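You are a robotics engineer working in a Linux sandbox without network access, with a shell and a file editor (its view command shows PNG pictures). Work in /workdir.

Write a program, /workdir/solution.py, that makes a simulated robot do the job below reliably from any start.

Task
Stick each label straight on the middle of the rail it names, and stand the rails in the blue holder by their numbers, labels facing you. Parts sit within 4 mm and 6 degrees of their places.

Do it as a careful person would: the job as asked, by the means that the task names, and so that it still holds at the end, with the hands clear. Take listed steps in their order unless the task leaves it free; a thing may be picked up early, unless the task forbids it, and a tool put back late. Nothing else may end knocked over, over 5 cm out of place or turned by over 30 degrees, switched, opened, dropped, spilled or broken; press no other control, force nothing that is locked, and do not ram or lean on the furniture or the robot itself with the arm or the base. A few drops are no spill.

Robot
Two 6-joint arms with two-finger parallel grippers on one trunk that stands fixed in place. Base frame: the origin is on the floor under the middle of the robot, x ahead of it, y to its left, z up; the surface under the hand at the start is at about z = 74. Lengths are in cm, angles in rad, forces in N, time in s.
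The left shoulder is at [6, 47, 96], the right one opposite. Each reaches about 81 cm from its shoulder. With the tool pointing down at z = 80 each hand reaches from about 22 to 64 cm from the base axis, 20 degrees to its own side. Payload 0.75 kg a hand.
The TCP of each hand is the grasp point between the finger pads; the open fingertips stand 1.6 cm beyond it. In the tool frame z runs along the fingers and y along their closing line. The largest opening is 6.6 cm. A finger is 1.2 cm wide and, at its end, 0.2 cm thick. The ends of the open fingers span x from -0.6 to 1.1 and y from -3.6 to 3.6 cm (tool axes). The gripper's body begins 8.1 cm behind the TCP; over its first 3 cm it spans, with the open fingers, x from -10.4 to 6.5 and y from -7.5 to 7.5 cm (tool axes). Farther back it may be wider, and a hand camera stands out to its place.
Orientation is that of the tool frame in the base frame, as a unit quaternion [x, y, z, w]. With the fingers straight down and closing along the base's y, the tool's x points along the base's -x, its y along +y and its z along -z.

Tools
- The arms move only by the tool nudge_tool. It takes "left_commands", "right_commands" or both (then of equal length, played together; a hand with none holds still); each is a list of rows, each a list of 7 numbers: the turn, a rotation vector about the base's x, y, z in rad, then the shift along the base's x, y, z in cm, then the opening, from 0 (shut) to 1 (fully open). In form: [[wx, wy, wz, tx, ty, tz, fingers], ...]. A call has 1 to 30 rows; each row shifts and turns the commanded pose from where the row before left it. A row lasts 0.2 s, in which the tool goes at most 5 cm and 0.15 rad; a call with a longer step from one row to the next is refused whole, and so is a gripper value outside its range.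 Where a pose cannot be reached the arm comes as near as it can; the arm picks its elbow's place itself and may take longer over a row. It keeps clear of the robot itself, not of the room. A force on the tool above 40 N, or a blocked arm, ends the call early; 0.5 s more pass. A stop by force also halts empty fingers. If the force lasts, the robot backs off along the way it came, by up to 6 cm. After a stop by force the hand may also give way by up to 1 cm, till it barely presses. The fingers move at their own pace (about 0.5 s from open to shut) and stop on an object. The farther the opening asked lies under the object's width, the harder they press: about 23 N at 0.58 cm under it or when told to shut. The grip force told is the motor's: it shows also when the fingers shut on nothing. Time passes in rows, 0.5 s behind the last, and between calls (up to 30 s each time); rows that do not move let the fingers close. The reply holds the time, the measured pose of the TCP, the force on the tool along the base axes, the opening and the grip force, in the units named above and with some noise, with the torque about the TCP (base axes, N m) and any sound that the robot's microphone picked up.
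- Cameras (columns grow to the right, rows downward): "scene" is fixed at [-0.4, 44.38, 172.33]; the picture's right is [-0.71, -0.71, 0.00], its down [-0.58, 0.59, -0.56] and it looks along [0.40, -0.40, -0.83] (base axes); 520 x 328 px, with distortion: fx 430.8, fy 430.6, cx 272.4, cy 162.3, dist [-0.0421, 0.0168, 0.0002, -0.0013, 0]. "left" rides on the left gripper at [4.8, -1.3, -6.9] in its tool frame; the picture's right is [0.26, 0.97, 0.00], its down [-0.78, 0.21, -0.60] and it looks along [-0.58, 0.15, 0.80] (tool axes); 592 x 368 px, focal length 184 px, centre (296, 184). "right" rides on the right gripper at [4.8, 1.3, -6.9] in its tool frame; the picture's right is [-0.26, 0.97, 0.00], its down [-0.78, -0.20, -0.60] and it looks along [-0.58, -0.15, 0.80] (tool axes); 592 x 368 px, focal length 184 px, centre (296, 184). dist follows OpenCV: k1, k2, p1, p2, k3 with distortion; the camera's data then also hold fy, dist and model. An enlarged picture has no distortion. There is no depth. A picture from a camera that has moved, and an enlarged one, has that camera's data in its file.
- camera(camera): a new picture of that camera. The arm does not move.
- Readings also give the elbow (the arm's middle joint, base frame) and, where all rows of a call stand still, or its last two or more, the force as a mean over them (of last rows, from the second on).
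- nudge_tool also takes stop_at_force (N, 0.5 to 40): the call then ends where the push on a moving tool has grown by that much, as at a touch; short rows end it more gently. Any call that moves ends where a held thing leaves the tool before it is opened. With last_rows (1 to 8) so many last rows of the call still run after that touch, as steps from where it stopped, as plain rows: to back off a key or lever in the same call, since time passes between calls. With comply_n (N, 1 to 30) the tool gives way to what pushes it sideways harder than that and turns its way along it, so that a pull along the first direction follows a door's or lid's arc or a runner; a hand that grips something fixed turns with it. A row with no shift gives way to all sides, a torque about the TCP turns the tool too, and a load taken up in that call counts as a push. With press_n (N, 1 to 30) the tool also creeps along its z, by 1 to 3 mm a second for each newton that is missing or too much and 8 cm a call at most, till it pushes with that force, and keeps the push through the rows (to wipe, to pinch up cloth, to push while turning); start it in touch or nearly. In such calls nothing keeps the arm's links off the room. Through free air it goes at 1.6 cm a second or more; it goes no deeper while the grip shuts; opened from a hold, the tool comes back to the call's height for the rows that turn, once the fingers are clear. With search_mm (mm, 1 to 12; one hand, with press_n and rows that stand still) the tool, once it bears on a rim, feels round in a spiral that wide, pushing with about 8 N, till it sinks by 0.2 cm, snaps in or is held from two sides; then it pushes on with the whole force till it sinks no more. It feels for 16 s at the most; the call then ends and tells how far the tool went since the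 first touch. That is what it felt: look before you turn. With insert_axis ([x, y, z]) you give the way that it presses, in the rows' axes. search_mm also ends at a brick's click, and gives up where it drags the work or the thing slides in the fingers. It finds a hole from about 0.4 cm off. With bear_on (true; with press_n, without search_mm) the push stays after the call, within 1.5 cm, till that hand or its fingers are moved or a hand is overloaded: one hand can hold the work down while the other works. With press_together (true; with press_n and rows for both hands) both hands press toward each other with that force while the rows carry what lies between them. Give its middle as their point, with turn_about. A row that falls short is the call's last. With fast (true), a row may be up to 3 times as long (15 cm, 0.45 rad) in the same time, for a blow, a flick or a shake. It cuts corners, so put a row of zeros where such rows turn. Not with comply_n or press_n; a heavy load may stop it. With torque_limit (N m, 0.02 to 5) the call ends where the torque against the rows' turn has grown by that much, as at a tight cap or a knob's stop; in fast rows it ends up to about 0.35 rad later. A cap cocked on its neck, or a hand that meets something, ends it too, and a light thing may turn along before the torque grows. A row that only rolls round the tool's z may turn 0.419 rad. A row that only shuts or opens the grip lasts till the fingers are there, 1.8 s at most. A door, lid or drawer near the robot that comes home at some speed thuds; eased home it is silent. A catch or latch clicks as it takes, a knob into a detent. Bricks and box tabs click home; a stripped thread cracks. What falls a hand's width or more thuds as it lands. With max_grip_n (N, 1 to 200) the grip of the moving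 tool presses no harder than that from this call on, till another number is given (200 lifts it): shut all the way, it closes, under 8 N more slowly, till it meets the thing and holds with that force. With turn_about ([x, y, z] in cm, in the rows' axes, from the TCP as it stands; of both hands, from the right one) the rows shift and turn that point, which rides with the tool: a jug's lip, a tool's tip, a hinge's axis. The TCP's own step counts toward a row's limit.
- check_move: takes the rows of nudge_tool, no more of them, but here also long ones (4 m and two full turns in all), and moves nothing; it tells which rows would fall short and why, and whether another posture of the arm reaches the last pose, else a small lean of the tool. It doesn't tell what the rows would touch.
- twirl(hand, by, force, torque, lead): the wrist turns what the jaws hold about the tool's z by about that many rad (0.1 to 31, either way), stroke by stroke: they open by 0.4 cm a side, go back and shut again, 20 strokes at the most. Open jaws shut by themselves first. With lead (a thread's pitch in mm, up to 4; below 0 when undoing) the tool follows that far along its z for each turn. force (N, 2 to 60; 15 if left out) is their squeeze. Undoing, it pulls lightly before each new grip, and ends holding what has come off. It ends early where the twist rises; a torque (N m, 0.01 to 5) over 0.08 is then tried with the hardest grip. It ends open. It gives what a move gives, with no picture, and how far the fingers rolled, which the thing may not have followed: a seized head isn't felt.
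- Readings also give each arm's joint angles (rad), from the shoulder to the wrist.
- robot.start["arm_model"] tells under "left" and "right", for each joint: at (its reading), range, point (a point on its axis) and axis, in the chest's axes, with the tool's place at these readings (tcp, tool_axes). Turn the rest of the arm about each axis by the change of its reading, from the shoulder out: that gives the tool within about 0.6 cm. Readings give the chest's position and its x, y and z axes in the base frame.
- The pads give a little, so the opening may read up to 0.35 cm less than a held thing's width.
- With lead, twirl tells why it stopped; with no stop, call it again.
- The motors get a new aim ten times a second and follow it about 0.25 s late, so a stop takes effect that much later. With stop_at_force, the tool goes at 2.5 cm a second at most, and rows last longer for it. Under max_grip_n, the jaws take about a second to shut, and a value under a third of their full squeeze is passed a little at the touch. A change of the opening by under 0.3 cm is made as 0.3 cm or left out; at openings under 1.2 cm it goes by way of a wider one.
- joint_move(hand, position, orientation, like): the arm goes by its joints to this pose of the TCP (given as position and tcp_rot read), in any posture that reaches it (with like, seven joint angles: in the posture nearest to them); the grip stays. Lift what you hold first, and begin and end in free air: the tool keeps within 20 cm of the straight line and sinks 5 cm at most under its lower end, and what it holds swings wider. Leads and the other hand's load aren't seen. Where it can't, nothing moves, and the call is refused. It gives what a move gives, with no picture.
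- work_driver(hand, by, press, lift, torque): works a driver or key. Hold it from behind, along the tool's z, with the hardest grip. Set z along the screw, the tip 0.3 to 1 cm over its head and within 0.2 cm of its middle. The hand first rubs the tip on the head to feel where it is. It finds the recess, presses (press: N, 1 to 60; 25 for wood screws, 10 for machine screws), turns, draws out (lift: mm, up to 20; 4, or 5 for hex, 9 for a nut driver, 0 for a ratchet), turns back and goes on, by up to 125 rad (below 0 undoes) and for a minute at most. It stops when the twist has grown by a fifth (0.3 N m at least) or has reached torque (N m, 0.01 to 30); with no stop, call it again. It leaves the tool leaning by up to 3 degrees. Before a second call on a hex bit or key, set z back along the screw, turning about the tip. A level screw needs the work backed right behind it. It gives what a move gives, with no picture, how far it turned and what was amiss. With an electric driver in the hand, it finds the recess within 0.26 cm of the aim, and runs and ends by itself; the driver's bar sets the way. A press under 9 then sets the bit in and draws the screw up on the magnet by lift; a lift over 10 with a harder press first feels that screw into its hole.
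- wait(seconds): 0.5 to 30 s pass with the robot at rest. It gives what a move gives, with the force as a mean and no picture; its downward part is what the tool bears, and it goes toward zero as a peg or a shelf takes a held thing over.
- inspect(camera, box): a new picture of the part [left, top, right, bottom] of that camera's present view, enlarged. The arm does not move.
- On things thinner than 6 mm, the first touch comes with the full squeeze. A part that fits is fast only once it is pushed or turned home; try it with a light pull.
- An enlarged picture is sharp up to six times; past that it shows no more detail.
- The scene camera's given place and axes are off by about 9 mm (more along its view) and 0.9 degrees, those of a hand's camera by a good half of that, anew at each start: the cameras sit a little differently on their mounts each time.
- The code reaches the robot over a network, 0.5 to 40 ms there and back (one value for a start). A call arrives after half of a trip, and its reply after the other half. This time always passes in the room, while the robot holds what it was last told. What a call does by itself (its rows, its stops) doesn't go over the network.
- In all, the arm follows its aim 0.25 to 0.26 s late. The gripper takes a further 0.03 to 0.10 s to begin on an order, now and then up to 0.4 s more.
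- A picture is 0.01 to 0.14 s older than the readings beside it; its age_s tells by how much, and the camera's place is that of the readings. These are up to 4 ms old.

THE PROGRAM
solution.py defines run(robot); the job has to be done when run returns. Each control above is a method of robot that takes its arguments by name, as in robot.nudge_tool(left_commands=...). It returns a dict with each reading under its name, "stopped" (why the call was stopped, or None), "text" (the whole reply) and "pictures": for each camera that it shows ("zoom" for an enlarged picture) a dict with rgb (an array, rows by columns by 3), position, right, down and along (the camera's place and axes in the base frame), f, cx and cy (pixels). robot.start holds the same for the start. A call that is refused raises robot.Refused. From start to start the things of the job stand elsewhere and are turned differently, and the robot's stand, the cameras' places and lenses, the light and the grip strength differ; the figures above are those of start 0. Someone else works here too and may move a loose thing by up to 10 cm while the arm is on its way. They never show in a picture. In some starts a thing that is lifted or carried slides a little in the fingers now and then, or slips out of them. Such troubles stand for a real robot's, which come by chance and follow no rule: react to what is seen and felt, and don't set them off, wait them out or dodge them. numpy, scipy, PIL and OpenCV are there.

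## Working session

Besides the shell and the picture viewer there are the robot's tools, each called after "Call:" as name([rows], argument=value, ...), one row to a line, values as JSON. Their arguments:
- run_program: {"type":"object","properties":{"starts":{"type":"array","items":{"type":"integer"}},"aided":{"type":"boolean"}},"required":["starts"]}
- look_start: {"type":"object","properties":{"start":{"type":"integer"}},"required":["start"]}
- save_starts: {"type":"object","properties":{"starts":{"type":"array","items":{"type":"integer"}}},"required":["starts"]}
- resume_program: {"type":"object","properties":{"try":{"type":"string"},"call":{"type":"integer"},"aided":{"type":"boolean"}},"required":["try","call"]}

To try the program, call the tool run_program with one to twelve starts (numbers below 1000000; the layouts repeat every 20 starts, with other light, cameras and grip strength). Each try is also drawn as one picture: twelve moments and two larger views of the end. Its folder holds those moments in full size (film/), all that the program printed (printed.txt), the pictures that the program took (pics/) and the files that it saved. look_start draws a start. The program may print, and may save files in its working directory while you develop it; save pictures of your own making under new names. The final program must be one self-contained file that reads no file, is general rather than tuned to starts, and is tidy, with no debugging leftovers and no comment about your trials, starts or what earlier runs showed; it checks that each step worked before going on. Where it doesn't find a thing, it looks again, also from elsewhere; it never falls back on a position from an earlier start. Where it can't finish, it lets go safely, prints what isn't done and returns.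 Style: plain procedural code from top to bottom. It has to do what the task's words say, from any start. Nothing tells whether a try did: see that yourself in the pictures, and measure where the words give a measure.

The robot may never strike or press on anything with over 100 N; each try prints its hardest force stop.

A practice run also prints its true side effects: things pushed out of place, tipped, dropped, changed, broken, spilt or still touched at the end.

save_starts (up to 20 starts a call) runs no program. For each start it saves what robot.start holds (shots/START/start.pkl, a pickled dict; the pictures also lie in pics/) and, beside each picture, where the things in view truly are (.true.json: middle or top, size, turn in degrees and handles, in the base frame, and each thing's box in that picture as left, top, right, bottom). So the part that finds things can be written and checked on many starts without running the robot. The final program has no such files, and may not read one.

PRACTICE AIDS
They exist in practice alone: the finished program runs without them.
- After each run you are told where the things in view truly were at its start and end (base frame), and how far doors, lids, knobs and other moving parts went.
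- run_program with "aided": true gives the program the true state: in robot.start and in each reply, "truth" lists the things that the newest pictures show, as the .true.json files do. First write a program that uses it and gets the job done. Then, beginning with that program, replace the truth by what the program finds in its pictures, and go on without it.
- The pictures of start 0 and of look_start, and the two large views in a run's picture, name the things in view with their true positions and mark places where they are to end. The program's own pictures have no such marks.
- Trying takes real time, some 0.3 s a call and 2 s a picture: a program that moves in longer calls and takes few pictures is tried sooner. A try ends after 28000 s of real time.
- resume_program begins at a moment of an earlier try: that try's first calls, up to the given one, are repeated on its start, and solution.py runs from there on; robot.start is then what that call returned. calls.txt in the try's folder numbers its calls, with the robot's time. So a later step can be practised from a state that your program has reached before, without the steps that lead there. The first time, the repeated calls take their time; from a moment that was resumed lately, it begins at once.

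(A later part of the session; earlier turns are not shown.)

```bash
cd /workdir && cat src/c_things.py src/d_room.py
```

```text
# ---------------------------------------------------------------- the things

RAIL_LENGTH = {"grey": 15.0, "oak": 18.0, "white": 21.0, "walnut": 24.0}
RAIL_WIDTH, RAIL_THICKNESS = 5.5, 1.8
LABEL_PITCH, OVERHANG, DISPENSER_HEIGHT = 6.0, 2.4, 7.55
POCKET_PITCH, HOLDER_HEIGHT, POCKET_FLOOR = 7.17, 4.8, 0.8
SWATCH = (-0.07, 1.75, 1.07, 2.78)
LABEL_MODEL = np.vstack([outline(rectangle(-2, 2, -3, 3), 1), outline(rectangle(*SWATCH), -1)])
ON_FACE = shift(z=RAIL_THICKNESS / 2)
PLATFORM = (shift(-15, 0, 80.5), np.array([33.0, 60.0, 3.0]))       # the robot's own


def place(name, x=None):
    """Frame of a thing on the table: x to its right, y along it or away from its front."""
    px, py, yaw = value(name, x)
    height = DISPENSER_HEIGHT if name == "dispenser" else 0 if name == "holder" else RAIL_THICKNESS / 2
    return shift(px, py, value("table", x)[0] + height) @ about_z(yaw)


def set_place(name, T, spread=(0.3, 0.3, 0.02)):
    add_unknown(name, [T[0, 3], T[1, 3], yaw_of(T[:2, 0])], spread)
    S["where"][name] = "table"


def label_slot(k):
    return shift((k - 1.5) * LABEL_PITCH)


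def pocket(number, x=None):
    return place("holder", x) @ shift((number - 2.5) * POCKET_PITCH, 0, POCKET_FLOOR)


def standing(name, x=None):
    """Frame of a rail that stands in its pocket with the label to the front."""
    return pocket(S["number"][name], x) @ shift(z=RAIL_LENGTH[name] / 2) @ about_x(np.pi / 2)


def in_hand(x=None):
    """The held rail's frame in the tool's; it may have slid and turned between the pads."""
    pads = shift(*apply(S["grasp"], TIP - (0, 0, 0.7)))
    return inv(S["grasp"]) @ pads @ small_move(value("slip", x)) @ inv(pads)


def pose(name):
    where = S["where"][name]
    return place(name) if where == "table" else standing(name) if where == "holder" else tool_pose(where) @ in_hand()


def shape(name):
    """The boxes that make up a thing: middle and half sizes."""
    if name == "holder":
        return [(shift(z=2.4), np.array([14.75, 2.0, 2.4])), (shift(z=0.4), np.array([17.2, 3.3, 0.4]))]
    if name == "dispenser":
        return [(shift(0, 4.15, -3.8), np.array([12.5, 4.75, 3.75]))]
    return [(np.eye(4), np.array([RAIL_WIDTH, RAIL_LENGTH[name], RAIL_THICKNESS]) / 2)]


def boxes(but=()):
    return [PLATFORM] + [(pose(name) @ B, half) for name in S["where"] if name not in but for B, half in shape(name)]


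def corners(half):
    return np.array([(a, b, c) for a in (1, -1) for b in (1, -1) for c in (1, -1)]) * half


def blocked(eye, points, obstacles, grow):
    """Which points are hidden from the eye by one of the boxes."""
    hit = np.zeros(points.shape[:-1], bool)
    for B, half in obstacles:
        start = apply(inv(B), eye)
        way = apply(inv(B), points) - start + 1e-9
        near, far = (-np.sign(way) * (half + grow) - start) / way, (np.sign(way) * (half + grow) - start) / way
        hit |= np.maximum(near.max(-1), 0) < np.minimum(far.min(-1), 1)
    return hit


def model_of(name):
    """All the edges of a thing."""
    if name == "dispenser":
        parts = [outline(rectangle(-11.95, 11.95, -0.6, 8.38), 1, 0.4, (1, 2, 3))]
        parts += [moved(LABEL_MODEL, T) for T in S["on liner"].values()]
    elif name == "holder":
        parts = [outline(rectangle(-14.73, 14.73, -2, 2, HOLDER_HEIGHT), 0, 0.5, (1, 2, 3)),
                 outline(rectangle(-17.2, 17.2, -3.3, 3.3, POCKET_FLOOR), 0, 0.8)]
        for k in range(4):
            middle = shift((k - 1.5) * POCKET_PITCH)
            parts += [moved(outline(rectangle(-3.11, 3.11, -1.21, 1.21, HOLDER_HEIGHT), -1, 0.35), middle),
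                      moved(outline(rectangle(-1.53, 1.53, 1.12, 3.97, 2.0), 1), middle @ about_x(np.pi / 2))]
    else:
        ends = corners(shape(name)[0][1])
        parts = [edge(a, b, np.zeros(3), 0, int(norm(a - b) * (2.5 if a[1] != b[1] else 4)))[1:-1]
                 for a in ends for b in ends if (a != b).sum() == 1 and (a >= b).all()]
    return np.vstack(parts)


def with_label(name):
    """A thing's edges and those of its label, which tell its ends apart; on white only the swatch shows."""
    if name not in S["on rail"]:
        return model_of(name)
    label = outline(rectangle(*SWATCH), -1, 0.12) if name == "white" else LABEL_MODEL
    return np.vstack([model_of(name), moved(label, S["on rail"][name])])


def in_sight(view, name, T, model):
    """The part of a thing's model that nothing hides when the thing is at T."""
    eye, points = camera_pose(view)[:3, 3], apply(T, model[:, :3])
    own = [(T @ B, half) for B, half in shape(name)]
    return model[~blocked(eye, points, own, -0.04) & ~blocked(eye, points, boxes([name]), 0.15)]


# ---------------------------------------------------------------- finding things by colour

# lightness, warmth and greenness (logarithms of colour ratios) less those of the table, and their spreads
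COLOURS = {"table": ((-0.05, 0, 0), (0.4, 0.1, 0.03)), "walnut": ((-0.45, 0.25, -0.14), (0.25, 0.09, 0.04)),
           "white": ((0.62, 0, -0.095), (0.18, 0.12, 0.035)), "oak": ((0.06, 0.59, -0.055), (0.3, 0.12, 0.04)),
           "grey": ((-0.1, -0.045, -0.1), (0.22, 0.08, 0.03)), "holder": ((-0.3, -0.95, -0.17), (0.5, 0.22, 0.07))}
KINDS = list(COLOURS) + ["other", "unseen"]
CELL = 0.5
GRID = np.stack(np.meshgrid(np.arange(0, 90, CELL), np.arange(-90, 70, CELL)), -1)


def tones(light):
    r, g, b = np.moveaxis(np.log(light - 8), -1, 0)
    return np.stack([(r + g + b) / 3, r - b, g - (r + b) / 2], -1)


def kinds(view):
    """For each pixel, the index in KINDS of what it looks like."""
    if "kinds" not in view:
        c = tones(cv2.GaussianBlur(view["light"], (0, 0), 1))
        green = (c[..., 2] > 0.055) & (np.abs(c[..., 1] - 0.1) < 0.3) & (view["hidden"] == 0)
        if green.mean() > 0.04:
            S["table tones"][view["hand"]] = np.median(c[green], axis=0)
        c = c - S["table tones"][view["hand"]]
        unlike = [norm((c - mean) / spread, axis=2) for mean, spread in COLOURS.values()]
        view["kinds"] = np.argmin(unlike + [np.full(green.shape, 2.7)], axis=0).astype(np.uint8)
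        view["kinds"][view["hidden"] > 0] = KINDS.index("unseen")
    return view["kinds"]


def kinds_at(view, points):
    """The kinds that are seen at points given in the camera's axes."""
    uv = pixels(view, points).astype(np.float32)
    uv[points[..., 2] < 1] = -9
    return cv2.remap(kinds(view), uv[..., 0], uv[..., 1], cv2.INTER_NEAREST, borderValue=KINDS.index("unseen"))


def from_above(view, height, but):
    """The picture's kinds laid on a level plane over the table."""
    points = np.dstack([GRID, np.full(GRID.shape[:2], value("table")[0] + height)])
    C = camera_pose(view)
    plan = kinds_at(view, apply(inv(C), points))
    slanting = norm(points - C[:3, 3], axis=2) > 2.2 * (C[2, 3] - points[0, 0, 2])
    plan[slanting | blocked(C[:3, 3], points, boxes(but), 0)] = KINDS.index("unseen")
    return plan


def spot(view, name):
    """Where in the picture a patch of the thing's colour and size lies; None if nowhere."""
    if name == "holder":
        kind, height, inner, outer = "holder", 3.0, (14.5, 1.8), (19.0, 5.0)
    elif name == "dispenser":
        kind, height, inner, outer = "white", DISPENSER_HEIGHT, (11.6, 4.2), (12.6, 5.1)
    else:
        half = shape(name)[0][1][:2]
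        kind, height, inner, outer = name, RAIL_THICKNESS, half - 0.3, half + 0.7
    plan = from_above(view, height, [name])
    alike = (plan == KINDS.index(kind)).astype(np.float32)
    inside = 2 * alike - (plan != KINDS.index("unseen"))
    around = np.float32([{"table": 1, "oak": 0, "walnut": 0, "unseen": 0, kind: -2}.get(k, -1) for k in KINDS])[plan]
    if alike.sum() * CELL ** 2 < 1.5 * inner[0] * inner[1]:
        return None
    steps = np.arange(-44, 45) * CELL
    square, best = np.stack(np.meshgrid(steps, steps), -1), (1.0, None)
    for yaw in rad(np.arange(-180, 0, 4)):
        local = square @ about_z(yaw)[:2, :2]
        off = np.abs(local)
        body, ring = (off < inner).all(2), (off < np.add(outer, 1.5)).all(2) & (off > outer).any(2)
        if name == "dispenser":
            ring &= local[..., 1] > -inner[1]       # the labels stand out there
        elif name in S["on rail"]:
            body &= (off > (2.3, 3.3)).any(2)
        filled, framed = cv2.filter2D(inside, -1, body / body.sum()), cv2.filter2D(around, -1, ring / ring.sum())
        score = (filled + framed) * (filled > 0.55) * (framed > 0.25)
        if score.max() > best[0]:
            best = score.max(), shift(*GRID.reshape(-1, 2)[score.argmax()]) @ about_z(yaw)
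    if best[1] is None:
        return None
    return best[1] @ (shift(y=-3.7) if name == "dispenser" else np.eye(4))


def looks_like(view, name, T):
    """Whether the ends of a thing at T, in the camera's axes, would lie on pixels of its colour."""
    if name == "holder":
        kind, points = name, [(x, y, HOLDER_HEIGHT) for x in (11, 12, 13, 14) for y in (-1.6, 1.6)]
    elif name == "dispenser":
        kind, points = "white", [(x, y, 0) for x in (8, 9, 10, 11) for y in (4, 5, 6, 7.5)]
    else:
        kind, points = name, [(x, RAIL_LENGTH[name] / 2 - y, 0.9) for x in (-2, 0, 2) for y in (0.6, 1.4, 2.2, 3.5)]
    points = apply(T, np.r_[points, np.multiply(points, (1, -1, 1) if name in RAIL_LENGTH else (-1, 1, 1))])
    C = camera_pose(view)
    seen = kinds_at(view, points[None])[0][~blocked(C[:3, 3], apply(C, points), boxes([name]), 0.3)]
    return (seen == KINDS.index(kind)).sum() >= 0.75 * (seen != KINDS.index("unseen")).sum()


def refine(view, name, fits=None):
    """Measure a thing near its known place; given a list, only put the fit in there."""
    def accept(fit):
        alike = looks_like(view, name, fit["pose"]) or (
            fits is None and fit["share"] > 0.85 and np.diag(fit["noise"])[:2].max() < 0.2 ** 2)
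        if alike and fits is not None:
            fits.append(fit)
        return alike and fits is None

    hand, way = view["hand"], camera_pose(view)[:3, 3] - place(name)[:3, 3]
    model = in_sight(view, name, place(name), model_of(name) if fits is None else with_label(name))
    return norm(way) < np.clip(way[2] / 0.45, 25, 58) and measure(
        view, model, lambda x: inv(camera_pose(view, x)) @ place(name, x),
        [hand, hand + " camera", name, "table"], view["hidden"], least=(60, 0.62), accept=accept)


def look_alikes(name):
    """The moves after which a thing looks much the same."""
    if name in RAIL_LENGTH:
        return [np.eye(4), about_z(np.pi)] if name in S["on rail"] else [np.eye(4)]
    return [shift(k * (POCKET_PITCH if name == "holder" else LABEL_PITCH)) for k in (0, -1, 1)]


def discover(view, name):
    """Look for a thing anywhere in the picture; if it isn't where it was, forget its old place."""
    guess, hand, fits = spot(view, name), view["hand"], []
    if guess is None:
        return False
    known = S["where"].get(name) == "table"
    if known and name in RAIL_LENGTH and guess[:2, 0] @ place(name)[:2, 0] < 0:
        guess = guess @ about_z(np.pi)
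    before = S["x"].copy(), S["P"].copy(), dict(S["index"]), dict(S["where"])
    for look_alike in look_alikes(name):
        set_place(name, guess @ look_alike, (0.7, 0.7, 0.04))
        refine(view, name, fits)
    S["x"], S["P"], S["index"], S["where"] = before
    fit = max(fits, key=lambda f: f["count"], default=None)
    if fit is None or fit["share"] < 0.7:
        return False
    finding = (lambda x: inv(camera_pose(view, x)) @ place(name, x), [hand, hand + " camera", name, "table"],
               fit["pose"], fit["noise"])
    if not (known and learn(*finding)):
        set_place(name, camera_pose(view) @ fit["pose"], (5, 5, 0.3))
        learn(*finding)
    return True


def is_standing(view, name):
    """Whether a rail is seen in its pocket, where it may lean a little."""
    foot = shift(y=-RAIL_LENGTH[name] / 2)
    model = moved(in_sight(view, name, standing(name), model_of(name)), inv(foot))
    if len(model) < 60:
        return False
    expected = inv(camera_pose(view)) @ standing(name) @ foot
    fit = search_edges(view, model, expected, np.diag(np.square((0.25, 0.2, 0.25, 0.03, 0.02, 0.015))), view["hidden"])
    off = difference(expected, fit["pose"])
    good = fit["count"] > 60 and fit["share"] > 0.82 and norm(off[:3]) < 1.2 and norm(off[3:]) < 0.17
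    note(view, model, fit, ["standing"], good); say("standing", off.round(2), fit["count"], round(fit["share"], 2))  # DEV
    return good


def find(view, name):
    return (S["where"].get(name) == "table" and refine(view, name)) or discover(view, name)


def begin(robot):
    S.clear()
    S.update({"robot": robot, "reading": robot.start, "x": np.zeros(0), "P": np.zeros((0, 0)),
              "on liner": {k: label_slot(k) for k in range(4)}, "label in hand": None, "lost": set(), "true": set(),
              "to clutter": np.where(GRID[..., 0] < 50, 50 - GRID[..., 0], 0)})
    S.update({key: {} for key in ("index", "grip", "lag", "lead", "mount", "where", "on rail", "missed", "table tones")})
    add_unknown("table", [74.0], [0.15])
    for hand in HANDS:
        S["grip"][hand], S["lag"][hand], S["lead"][hand] = 1.0, FRICTION_LAG.copy(), np.zeros(6)
        S["mount"][hand] = inv(forward(hand, joints(hand))) @ camera_frame(robot.start["pictures"][hand])
        S["table tones"][hand] = np.array([4.7, 0.1, 0.1])
        add_unknown(hand, np.zeros(8), [0.008, 0.012, 0.012, 0.03, 0.025, 0.05, 0.004, 0.006])
        add_unknown(hand + " camera", np.zeros(6), [0.3, 0.3, 0.7, 0.008, 0.008, 0.008])


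# ---------------------------------------------------------------- keeping clear

# balls (x, y, z, radius) that fill a shut finger, the hand and a label held by its end
FINGER_BALLS = np.array([(0.05, 0.1, 1.4, 0.2), (0.7, 0.1, 1.4, 0.2), (-0.2, 0.3, 0.5, 0.3), (0.8, 0.35, 0.5, 0.35),
                         (-0.4, 0.5, -0.6, 0.45), (0.8, 0.6, -0.6, 0.55), (-0.7, 0.8, -2, 0.7), (0.9, 1, -2, 0.9),
                         (-1, 1.3, -4, 1.2), (1.5, 1.4, -4, 1.4), (-1.3, 1.6, -6.3, 1.6), (1.3, 1.6, -6.3, 1.6)])
HAND_BALLS = np.array([(x, y, -9.4, 1.7) for x in (-1, 1.2) for y in (-6.2, -3.7, -1.2, 1.2, 3.7, 6.2)]
                      + [(5.4, -1.3, -7.7, 1.6), (5.4, 1.3, -7.7, 1.6), (-8.6, 0, -11.9, 2.9), (-4.8, 0, -13, 2.4),
                         (0, 0, -12.5, 3.2), (0, 0, -16, 3.6), (0, 0, -20, 3.8)])
LABEL_BALLS = np.array([(x, 0, z, 0.6) for x in (-1.2, 0.4, 2) for z in (2.6, 4.4, 6.2)])
CLUTTER_TOP = 101.0
WRIST_BEND = 0.25       # the wrist is kept this far from straight, where the robot can't steer it
EASY_RANGE = np.array([[-2.97, -1.73, 0.6, -2.97, WRIST_BEND, -2.97], [2.97, 1.15, 2.86, 2.97, 2.14, 2.97]])


def map_table(views):
    """From several pictures: how far each cell is from the table's rim, and from unknown things on it."""
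    plans = np.array([from_above(view, 0, ()) for view in views])
    green = cv2.morphologyEx(np.uint8((plans == KINDS.index("table")).any(0)), cv2.MORPH_OPEN, np.ones((5, 5)))
    _, parts, sizes, _ = cv2.connectedComponentsWithStats(green)
    top = np.zeros_like(green)
    cv2.fillConvexPoly(top, cv2.convexHull(cv2.findNonZero(np.uint8(parts == 1 + sizes[1:, 4].argmax()))), 1)
    clutter = top * (1 - green) * (plans != KINDS.index("unseen")).any(0)
    clutter = cv2.morphologyEx(clutter, cv2.MORPH_OPEN, np.ones((9, 9)))
    S["to rim"], S["to clutter"] = (cv2.distanceTransform(m, cv2.DIST_L2, 5) * CELL for m in (top, 1 - clutter))


def on_map(name, points):
    cells = np.clip(np.rint((points[:, :2] - GRID[0, 0]) / CELL).astype(int), 0, np.array(GRID.shape[1::-1]) - 1)
    return S[name][cells[:, 1], cells[:, 0]]


def rail_balls(name, T):
    end = RAIL_LENGTH[name] / 2 - 0.7
    middles = apply(T, [(x, y, 0) for x in (-2.05, 0, 2.05) for y in np.linspace(-end, end, int(end) + 2)])
    return np.c_[middles, np.full(len(middles), 0.9)]


def room(but=()):
    """The boxes to keep clear of, stacked for room_around."""
    frames, halves = zip(*boxes(but))
    return inv(np.array(frames)), np.array(halves)


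def room_around(balls, obstacles):
    """How near the balls come to each of the boxes, and to the unknown things."""
    frames, halves = obstacles
    points = balls[:, :3]
    out = np.abs(points @ frames[:, :3, :3].transpose(0, 2, 1) + frames[:, None, :3, 3]) - halves[:, None]
    to_boxes = norm(np.maximum(out, 0), axis=2) + np.minimum(out.max(2), 0)
    to_clutter = np.maximum(on_map("to clutter", points), points[:, 2] - CLUTTER_TOP)
    return (np.vstack([to_boxes, to_clutter]) - balls[:, 3]).min(1)


def clearance(hand, q, obstacles, opening, load=None):
    """How near the arm, and the balls that it carries, come to each obstacle, to the arm itself and to the
    table, which the fingers' ends may touch."""
    q = q + joint_errors(hand, q)
    T, shoulder = forward(hand, q), SHOULDER[hand]
    finger = FINGER_BALLS + (0, opening / 2, 0, 0)
    tool = np.vstack([finger, finger * (1, -1, 1, 1), HAND_BALLS] + ([] if load is None else [load]))
    tool[:, :3] = apply(T, tool[:, :3])
    elbow = apply(shift(*shoulder) @ about_z(q[0]) @ about_y(q[1] + ELBOW_BEND), (0, 0, UPPER_ARM))
    forearm = np.c_[np.linspace(elbow, apply(T, (0, 0, -HAND)), 6), np.full(6, 3.6)]
    trunk = np.vstack([np.c_[np.linspace(shoulder, elbow, 7)[:6], [4.5, 4, 3.5, 3, 3, 3]], (*shoulder[:2], 87, 7)])
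    to_self = norm(tool[:, None, :3] - trunk[:, :3], axis=2) - tool[:, 3:] - trunk[:, 3]
    body = tool[2 * len(finger):2 * len(finger) + len(HAND_BALLS)]
    lowest = min((body[:, 2] - body[:, 3]).min(), (tool[:, 2] - tool[:, 3]).min() + 1)
    return np.r_[room_around(np.vstack([tool, forearm]), obstacles), to_self.min(), lowest - value("table")[0]]


def reach(hand, T):
    """Joint readings for a pose at which the arm works well; None if there are none."""
    q = joints_for(hand, T)
    return q if q is not None and (q > EASY_RANGE[0]).all() and (q < EASY_RANGE[1]).all() else None


def passable(hand, poses, obstacles, opening, least, load=None, step=2.5):
    """Whether the arm can go straight through the poses with more than the least clearance."""
    if any(reach(hand, T) is None for T in poses):
        return False
    path = line(hand, [poses[0], *poses], step)
    return bool(path) and all(q[4] > WRIST_BEND and clearance(hand, q, obstacles, opening, load).min() > least
                              for q in path)


def held_by(hand):
    return [name for name, where in S["where"].items() if where == hand]


def route(hand, goal, margin):
    """A joint path to a pose that keeps clear of everything, rising over things where needed."""
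    held = held_by(hand)
    load = rail_balls(held[0], in_hand()) if held else LABEL_BALLS if S["label in hand"] and hand == "right" else None
    obstacles, opening = room(held), max(gap(hand), S["grip"][hand] * FULL_GAP)
    start, end = joints(hand), joints_for(hand, goal)
    if end is None:
        return None
    ends = [(forward(hand, q), clearance(hand, q, obstacles, opening, load)) for q in (start, end)]

    def clear(path):
        for q in path:
            T = forward(hand, q)
            needed = np.minimum(*[near - 0.3 + 0.1 * norm(T[:3, 3] - E[:3, 3]) for E, near in ends]).clip(max=margin)
            if q[4] < min(WRIST_BEND, start[4] - 0.05) or (clearance(hand, q, obstacles, opening, load) < needed).any():
                return False
        return True

    def by_joints(*stops):
        return [q for a, b in zip(stops, stops[1:])
                for q in np.linspace(a, b, int(np.abs((b - a) * (50, 50, 40, 20, 25, 12)).max() / 2.5) + 2)[1:]]

    here = tool_pose(hand)
    rises = sorted(((a, b) for a in (0, 4, 8, 14, 20) for b in (0, 4, 8, 14, 20)), key=sum)
    for a, b in rises if held else ():
        path = line(hand, [here, shift(z=a) @ here, shift(z=b) @ goal, goal], 2.5)
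        if path and clear(path):
            return path
    for a, b in rises:
        up, down = line(hand, [here, shift(z=a) @ here]), line(hand, [shift(z=b) @ goal] * 2 + [goal])
        if up and down and clear(path := up + by_joints(up[-1], down[0]) + down):
            return path
    chance = np.random.default_rng(0)
    for _ in range(300):
        stops = [q + chance.normal((0, -0.3, -0.1, 0, 0.2, 0), (0.2, 0.2, 0.2, 0.3, 0.3, 0.3)) for q in (start, end)]
        stops = np.clip(stops, JOINT_RANGE[0] + 0.1, JOINT_RANGE[1] - 0.1)
        if clear(stops) and clear(path := by_joints(start, *stops, end)):
            return path
    return None


def travel(hand, goal, within=0.4, margin=2.0):
    path = route(hand, goal, margin)
    if path is None:
        raise Trouble(f"the {hand} arm finds no free way")
    if not follow(hand, path, 2.6 if held_by(hand) else 4.5):
        raise Trouble(f"the {hand} arm was stopped on its way")
    settle(hand, path[-1], within)
```

```bash
cd /workdir && cat src/e_survey.py src/f_plan.py
```

```text
# ---------------------------------------------------------------- looking round

# TCP (y toward the arm's own side), heading toward the middle, pitch and roll in degrees
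LOOKOUTS = [((32, 15, 106), 20, 92, 0), ((36, 10, 104), 0, 92, -90), ((38, 33, 104), 0, 88, -90),
            ((40, 25, 104), 15, 75, 0), ((32, 47, 106), 0, 92, 0)]
MORE_LOOKOUTS = [((40, 55, 104), 0, 80, -90), ((34, 8, 100), 60, 85, 0), ((34, 25, 100), 0, 108, 0),
                 ((42, 40, 105), 10, 68, 0), ((42, 10, 104), 25, 72, 0), ((34, 30, 100), 30, 95, 90)]
FINGER_BOX = (148, 92, 444, 276)
THINGS = ("holder", "dispenser", *RAIL_LENGTH)
PRINT = np.array([(x, y, 0) for y in np.arange(1.0, 2.9, 0.1) for x in np.arange(-1.85, 1.9, 0.1)])
NUMERALS = {1: [[(0.15, 0.72), (0.52, 0.92), (0.52, 0.08)], [(0.12, 0.08), (0.92, 0.08)]],
            2: [[(0.14, 0.72), (0.27, 0.9), (0.7, 0.9), (0.84, 0.7), (0.66, 0.48), (0.14, 0.08), (0.9, 0.08)]],
            3: [[(0.14, 0.75), (0.3, 0.92), (0.7, 0.92), (0.83, 0.72), (0.6, 0.53), (0.38, 0.53), (0.7, 0.5),
                 (0.86, 0.28), (0.7, 0.08), (0.28, 0.08), (0.1, 0.25)]],
            4: [[(0.7, 0.02), (0.7, 0.93), (0.1, 0.29), (0.98, 0.29)]]}


def lookout(hand, where, heading, pitch, roll):
    side = 1 if hand == "left" else -1
    return shift(where[0], side * where[1], where[2]) @ pointing(-side * rad(heading), rad(pitch), -side * rad(roll))


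def park(hand):
    travel(hand, lookout(hand, *LOOKOUTS[-1]), 1.5)


def take_turn(hand):
    """The arms work one at a time: the other one waits over its own side."""
    if S.get("working") not in (hand, None):
        park(S["working"])
    S["working"] = hand


def scan(view, names):
    """Measure the named things in a picture, the known ones first; returns those that it shows."""
    return [name for name in sorted(names, key=lambda n: n not in S["where"]) if find(view, name)]


def survey():
    """Find everything, and learn on the way how the arms and cameras really sit."""
    for hand in HANDS:
        park(hand)
    views = []
    for lookouts in (LOOKOUTS, MORE_LOOKOUTS):
        for hand in ("right", "left"):
            for k, stand in enumerate(lookouts):
                if lookouts is MORE_LOOKOUTS and len(S["where"]) == len(THINGS):
                    break
                take_turn(hand)
                travel(hand, lookout(hand, *stand), 1.5)
                if k < 4:
                    set_grip(hand, (3.5, FULL_GAP)[k % 2])
                    measure_fingers(look(hand, FINGER_BOX))
                    set_grip(hand, FULL_GAP)
                views.append(look(hand))
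                scan(views[-1], THINGS)
    missing = [name for name in THINGS if name not in S["where"]]
    if "holder" in missing or "dispenser" in missing:
        raise Trouble("can't find the " + " or the ".join(missing))
    map_table(views)


def viewpoints(hand, point, distance):
    """Free poses from which the camera looks down at a point, the best first."""
    radial, obstacles = yaw_of(point - SHOULDER[hand]), room()
    load = LABEL_BALLS if S["label in hand"] and hand == "right" else None
    for pitch in (95, 80, 65):
        for heading, roll in ((0, 0), (0, 90), (0, -90), (45, 0), (-45, 0), (45, 90), (-45, -90)):
            T = shift(*point) @ pointing(radial + rad(heading), rad(pitch), rad(roll)) @ shift(z=-distance)
            if passable(hand, [T], obstacles, FULL_GAP, 3, load):
                yield T


def search(name, hands):
    """Look for a thing that isn't where it was: from over its last place, then from all the lookouts."""
    last = place(name)[:3, 3] if name in S["index"] else np.array([35.0, 0, 75])
    stands = [(hand, T) for hand in hands for T in list(viewpoints(hand, last, 24))[:2]]
    stands += [(hand, lookout(hand, *stand)) for hand in hands for stand in LOOKOUTS + MORE_LOOKOUTS]
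    for hand, T in stands:
        take_turn(hand)
        travel(hand, T, 1.5)
        view = look(hand)
        if discover(view, name):
            scan(view, [other for other, where in S["where"].items() if where == "table" and other != name])
            return
        if name in S["on rail"] and is_standing(view, name):
            S["where"][name] = "holder"
            return
    raise DeadEnd(f"can't find the {name}")


def doubt(name, by=0.5):
    """Allow for a thing having shifted a little."""
    i = S["index"][name]
    S["P"][i, i] += np.diag(np.square((by, by, by / 12)))


def sight(view, name):
    """Measure a thing afresh; True if the picture fixes its place well."""
    doubt(name)
    hand = view["hand"]
    if not find(view, name):
        return False
    _, H = sensitivity(lambda x: inv(camera_pose(view, x)) @ place(name, x), [hand, hand + " camera", name], S["x"])
    return np.diag(H @ S["P"] @ H.T)[:2].max() < 0.15 ** 2


def best_match(cost):
    """The one-to-one pairing of rows with columns that costs least."""
    return min(permutations(range(len(cost))), key=lambda p: sum(row[k] for row, k in zip(cost, p)))


def label_patch(view, T, area):
    """The tones in a part of the label that lies at T."""
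    x, y = np.meshgrid(np.linspace(*area[:2], 24), np.linspace(*area[2:], 32))
    return tones(sample(view["light"], pixels(view, apply(inv(camera_pose(view)) @ T, np.dstack([x, y, 0 * x])))))


def shades(view, points):
    """The lightness at points given in the camera's axes, and which of them are in sight."""
    uv = pixels(view, points)
    return sample(np.log(view["light"].mean(2)), uv), sample(view["hidden"], uv, 1) == 0


def copy_print(view, T):
    """The print on the upper part of the label that lies at T."""
    spread = np.diag(np.square((0.2, 0.2, 0.02, 0.005, 0.005, 0.01)))
    seen = fit_edges(view, LABEL_MODEL, inv(camera_pose(view)) @ T, spread, (3, 2, 2), view["hidden"])["pose"]
    return shades(view, apply(seen, [PRINT]))[0][0]


def match_print(view, name, T, tilts=(0,)):
    """Find the upper end of a label that lies near T, and may rise behind that end.  Returns its
    x, y, turn and tilt from there, or None if it isn't seen."""
    end, across, back = inv(camera_pose(view)) @ T @ shift(y=3), PRINT[:, 0], PRINT[:, 1] - 3
    guesses = np.array(list(product(np.arange(-1, 1.1, 0.2), np.arange(-1.6, 1.7, 0.2), (-0.08, 0, 0.08), tilts)))
    steps = np.array(list(product((0, -1, 1), repeat=4))) * (0.1, 0.1, 0.04, 0.08 * (len(tilts) > 1))
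    for k in range(14):
        x, y, yaw, tilt = guesses.T[..., None]
        c, s, along = np.cos(yaw), np.sin(yaw), back * np.cos(tilt)
        got, seen = shades(view, apply(end, np.dstack([x + c * across - s * along, y + s * across + c * along,
                                                       -back * np.sin(tilt)])))
        share = seen.mean(1, keepdims=True) + 1e-6
        a, b = ((v - (v * seen).mean(1, keepdims=True) / share) * seen for v in (got, S["print"][name]))
        likeness = (a * b).sum(1) / np.maximum(norm(a, axis=1), 0.25 * norm(b, axis=1) + 1e-6) / (norm(b, axis=1) + 1e-6)
        likeness *= np.minimum(share[:, 0] / 0.35, 1)
        best = guesses[likeness.argmax()]
        guesses = np.maximum(best + steps * 0.8 ** k, (-9, -9, -9, 0))
    say("match", name, best[:2].round(2), np.degrees(best[2:]).round(1), likeness.max().round(2))  # DEV
    return best if likeness.max() > 0.75 else None


def read_labels(views):
    """Which rail each label names, by its swatch, and which number it bears."""
    numerals = []
    for strokes in NUMERALS.values():
        canvas = np.zeros((32, 24), np.uint8)
        cv2.polylines(canvas, [np.int32(np.multiply(s, (24, 32))) for s in strokes], False, 255, 4)
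        numerals.append(cv2.GaussianBlur(np.float32(canvas), (0, 0), 1.5).ravel())
    colour_cost, number_cost, prints = np.zeros((4, 4)), np.zeros((4, 4)), []
    for k in range(4):
        T = place("dispenser") @ label_slot(k)
        clear = [view for view in views if (kinds_at(view, apply(
            inv(camera_pose(view)) @ T, [rectangle(-2, 2, 1, 3)])) != KINDS.index("unseen")).all()]
        if not clear:
            return False
        prints.append(np.mean([copy_print(view, T) for view in clear], axis=0))
        for view in clear:
            paper = np.median(label_patch(view, T, (-1.9, -1.7, -2.5, 2.5)), axis=(0, 1))
            swatch = np.median(label_patch(view, T, (0.3, 1.4, 1.4, 2.4)), axis=(0, 1)) - paper
            colour_cost[k] += [norm((swatch + COLOURS["white"][0] - COLOURS[name][0]) * (1, 2, 2))
                               for name in RAIL_LENGTH]
            ink = -label_patch(view, T, (-1.62, -0.3, 1.1, 2.78))[..., 0].ravel()
            number_cost[k] -= np.corrcoef(ink, numerals)[0, 1:]
    names = [list(RAIL_LENGTH)[k] for k in best_match(colour_cost)]
    S["on liner"], S["print"] = {name: label_slot(k) for k, name in enumerate(names)}, dict(zip(names, prints))
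    S["number"] = {name: k + 1 for name, k in zip(names, best_match(number_cost))}
    say(colour_cost.round(1).tolist(), number_cost.round(1).tolist(), S["number"])  # DEV
    return True


def study_labels():
    """Look closely at the labels from several sides, which also trues up the right arm."""
    take_turn("right")
    views = []
    for heading, pitch, roll, distance in ((0, 95, 0, 14), (35, 70, 0, 14), (-35, 75, 90, 14), (10, 75, 90, 9),
                                           (-35, 75, 0, 14), (0, 85, 0, 20), (0, 85, -90, 18), (0, 70, 0, 20)):
        T = place("dispenser") @ pointing(rad(90 + heading), rad(pitch), rad(roll)) @ shift(-2, 0, -distance)
        if passable("right", [T], room(), FULL_GAP, 2):
            travel("right", T, 1.0)
            before, view = place("dispenser"), look("right")
            if not find(view, "dispenser"):
                search("dispenser", ["right"])
            views = views + [view] if norm(difference(before, place("dispenser"))[:2]) < 1.5 else []
            if len(views) >= 3 and read_labels(views):
                return
    if not read_labels(views):
        raise Trouble("can't read the labels")


# ---------------------------------------------------------------- planning

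UP = shift(z=5)
ENOUGH = 0.5        # the least clearance of a planned move that the cameras guide

# Moves with a label.  Each row: opening, pitch in degrees, and the y and z of the fingertip on its glue side.
OVER_RAIL = [(0, 60, -4, 9), (0, 50, 0.3, 5.4), (0, 50, 0.1, 4)]
PEELING_UP = (0, 50, -0.7, 3.4)
LAID_HEIGHT = 1.3
PINNING = [(0, 68, -1.86, 1.4), (0, 85, -1.4, 1.6), (1.25, 85, -2.02, 1.55), (2.0, 95, -1.7, 1.55),
           (3.2, 102, -1.65, 1.5), (3.2, 110, -1.63, 1.64), (3.2, 110, -1.78, 1.24)]


def laying(z):
    """The row that keeps the held label's far edge at its place while the fingertips sink to z."""
    return 0, 50, 0.022 * z ** 3 - 2.1, z


def pinning(deeper):
    """The rows that curl a laid label's end up and open the fingers over it, till the front one touches.
    The deeper the label is held, the farther the fingers draw back as they turn, so as not to push it."""
    return [(opening, pitch, y - 0.9 * max(deeper - 0.1, 0) * (np.cos(rad(50)) - np.cos(rad(pitch))), z)
            for opening, pitch, y, z in PINNING]


def at_label(T, opening, pitch, y, z):
    """The tool at a label whose frame is T, with the fingers closing across the paper."""
    return T @ shift(0, y, z) @ pointing(np.pi / 2, rad(pitch), np.pi / 2) @ shift(*((0, opening / 2, 0) - TIP))


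def in_steps(rows):
    """The move from the first row through the others, in steps so small that the arm keeps to it."""
    steps = []
    for a, b in zip(rows, rows[1:]):
        count = int(max(np.abs(np.subtract(b, a)) / (0.41, 6.1, 0.31, 0.31))) + 1
        steps += [(0.4 * round(opening / 0.4), *rest) for opening, *rest in np.linspace(a, b, count + 1)[1:]]
    return steps


def picking(pitch, bolder=0):
    """The way down behind a label's free end, under it and up, and the way off the liner.  The finger meets
    the end while it rises, not while it goes forward: pushed lengthwise, the label would slide."""
    c, s = np.cos(rad(pitch)), np.sin(rad(pitch))
    deep = min(0.56 / (c / s + 0.2), 6.4 * c - 0.31)
    wide, y = max(0.4 * np.ceil((deep + 0.3) / c / 0.4), 3.6), deep * c / s - 3.2 + bolder
    way_in = [(-3.5, 4.5), (-3.5, -deep), (y, -deep), (bolder - 2.66, 0.2)]
    return ([(wide, pitch, *point) for point in way_in] + [(DEV.get("last", 1.2), pitch, bolder - 2.6, 0.32)],
            [(0, pitch, *point) for point in ((-0.85, 2.6), (-0.5, 3.5), (0.3, 5), (0, 9))])


def plan_pick(name):
    """The pitch at which the rail's label can be taken; None if there is none."""
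    T, obstacles, short = place("dispenser") @ S["on liner"][name], room(), {}
    for least, pitch in product((0.1, -0.7, -1.5), (65, 60, 70, 55, 75, 50, 45, 80)):
        way_in, peeling = ([at_label(T, *row) for row in part] for part in picking(pitch))
        if (pitch not in short and passable("right", way_in[:-1], obstacles, picking(pitch)[0][0][0], least)
                and passable("right", way_in[-2:] + peeling, obstacles, 0, least)):
            short[pitch] = shortfall("right", [shift(x=-0.3) @ G for G in way_in])
            if short[pitch] == 0:
                break
    say("short", short)  # DEV
    return min(short, key=short.get, default=None)


def can_label(name, T):
    poses = [at_label(T @ ON_FACE, *row) for row in (OVER_RAIL[1], laying(LAID_HEIGHT), PINNING[1], PINNING[-1])]
    return passable("right", poses, room([name]), 2.0, ENOUGH, step=4)


def grasp_pose(along, pitch):
    """The tool in a rail's frame, across its width and leaning toward its lower end."""
    return shift(0, along, 0.45 * abs(np.cos(rad(pitch))) - 0.55) @ pointing(-np.pi / 2, rad(pitch)) @ shift(*-TIP)


def raising(name, T, twist, drag):
    """Poses of a rail that is tipped up over its lower end, turned by twist and lifted.  With drag,
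    that end trails along the table toward the hand."""
    hinge = shift(0, -RAIL_LENGTH[name] / 2, -RAIL_THICKNESS / 2)
    return [shift(z=0.25 * min(a / 20, 1) + max(a - 70, 0) / 10) @ T @ hinge
            @ shift(y=drag * RAIL_LENGTH[name] * (1 - np.cos(rad(a)))) @ about_z(twist * (a / 90) ** (1 + drag))
            @ about_x(rad(a)) @ inv(hinge) for a in range(0, 91, 10)]


def over_pocket(name, height):
    """An upright rail with its lower end this high over the holder's top."""
    return shift(z=HOLDER_HEIGHT - POCKET_FLOOR + height) @ standing(name)


def way_to_holder(name, upright):
    """From upright on the table to over the pocket, coming in from the front."""
    over = over_pocket(name, 2.0)
    return [shift(z=over[2, 3] - upright[2, 3]) @ upright, over @ shift(z=4), over]


def end_grasps(name):
    """The hands and grasps with which the rail can be put in its pocket."""
    found, obstacles = [], room([name])
    for hand, pitch in product(("right", "left"), (65, 55, 75, 85)):
        G = grasp_pose(RAIL_LENGTH[name] / 2 - 2.6, pitch)
        seated = standing(name) @ G
        if passable(hand, [over_pocket(name, 2.0) @ G, seated, seated @ shift(z=-4)], obstacles, 6.2, 0.1):
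            found.append((hand, G))
    return found


def plan_standing(name, T, grasps):
    """Hand, grasp, twist and drag that take a rail lying at T to its pocket; None if there are none."""
    obstacles, total = room([name]), wrap(value("holder")[2] - yaw_of(T[:2, 0]))
    for hand, G in grasps:
        if not passable(hand, [UP @ T @ G, T @ G], obstacles, FULL_GAP, ENOUGH):
            continue
        load = rail_balls(name, inv(G))
        for drag, twist in product((0, 0.5, 1), (total, total / 2)):
            poses = raising(name, T, twist, drag)
            if passable(hand, [R @ G for R in poses + way_to_holder(name, poses[-1])], obstacles, RAIL_WIDTH, 0.4, load, 4):
                return hand, G, twist, drag
    return None


CARRY_GRASPS = [about_z(half_turn) @ grasp_pose(along, pitch)
                for along, pitch in sorted(product((0, 2.5, -2.5, 4, -4), (90, 75, 105, 60, 120)),
                                           key=lambda g: g[0] ** 2 + abs(g[1] - 90) / 3) for half_turn in (0, np.pi)]


def lifting(name, T, hand, G, obstacles, least):
    """Poses in which a hand lifts a rail from T, drawing it out first if need be; None if it can't."""
    if not passable(hand, [UP @ T @ G, T @ G], obstacles, FULL_GAP, least, step=5):
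        return None
    least = min(0.2, room_around(rail_balls(name, T), obstacles).min() - 0.15)
    for out in (0, 2.5, -2.5, 5, -5, 10, -10):
        poses = [UP @ T] if out == 0 else [T @ shift(z=0.6), T @ shift(0, out, 0.6), UP @ T @ shift(y=out)]
        if passable(hand, [R @ G for R in [T] + poses], obstacles, RAIL_WIDTH, least, rail_balls(name, inv(G))):
            return poses
    return None


def ways_to_lift(name, T):
    """All the hands and grasps that lift a rail from T, the roomy ones first."""
    obstacles, found = room([name]), {}
    for least, k, hand in product((0.85, 0.2), range(len(CARRY_GRASPS)), HANDS):
        if (hand, k) not in found and not (hand == "right" and S["label in hand"]):
            if poses := lifting(name, T, hand, CARRY_GRASPS[k], obstacles, least):
                found[hand, k] = poses
    return [(hand, CARRY_GRASPS[k], poses) for (hand, k), poses in found.items()]


def free_places(name):
    """Places on the table with room round the rail, the roomy ones before the holder first."""
    obstacles, found, handy = room([name]), [], place("holder") @ shift(y=-15)
    for x, y, yaw in product(range(22, 60, 2), range(-54, 40, 3), rad(range(0, 180, 15))):
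        T = shift(x, y, value("table")[0] + RAIL_THICKNESS / 2) @ about_z(yaw)
        balls = np.vstack([rail_balls(name, T), rail_balls(name, UP @ T)])
        space = min(room_around(balls, obstacles).min(), on_map("to rim", balls).min() - 1)
        if space > 1.2:
            found.append((norm(T[:2, 3] - handy[:2, 3]) / 7 - min(space, 3.5), T))
    return [T @ about_z(half_turn) for _, T in sorted(found, key=lambda f: f[0]) for half_turn in (0, np.pi)]


def directions(name, T):
    """The frames that a rail at T may be given: a bare rail has no top end yet."""
    return [T] if name in S["on rail"] else [T, T @ about_z(np.pi)]


def plan_carry(name, suits, tries=None):
    """Hand, grasp, lift and goal of the next carry that brings a rail to a place that suits, of which
    only so many are tried; None if there is none."""
    obstacles, places, goals = room([name]), free_places(name), []
    ways = ways_to_lift(name, place(name))
    nudge = shift(0.6, 0.6) @ about_z(0.05)

    def way_to(goal, ways):
        return next(((hand, G, poses, T) for hand, G, poses in ways for T in directions(name, goal)
                     if passable(hand, [UP @ T @ G, T @ G], obstacles, FULL_GAP, 0.85, step=5)), None)

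    for T in places[:tries] if ways else ():
        if all(suits(T @ N) for N in (np.eye(4), nudge, inv(nudge))):
            goals.append(T)
            if plan := way_to(T, ways):
                return plan
            if len(goals) == 25:
                break
    halfway = (plan for T in places if (plan := way_to(T, ways)))
    for plan in islice(halfway, 0, 600 if goals else 0, 7):
        onward = ways_to_lift(name, plan[3])
        if any(way_to(goal, onward) for goal in goals):
            return plan
    return None
```

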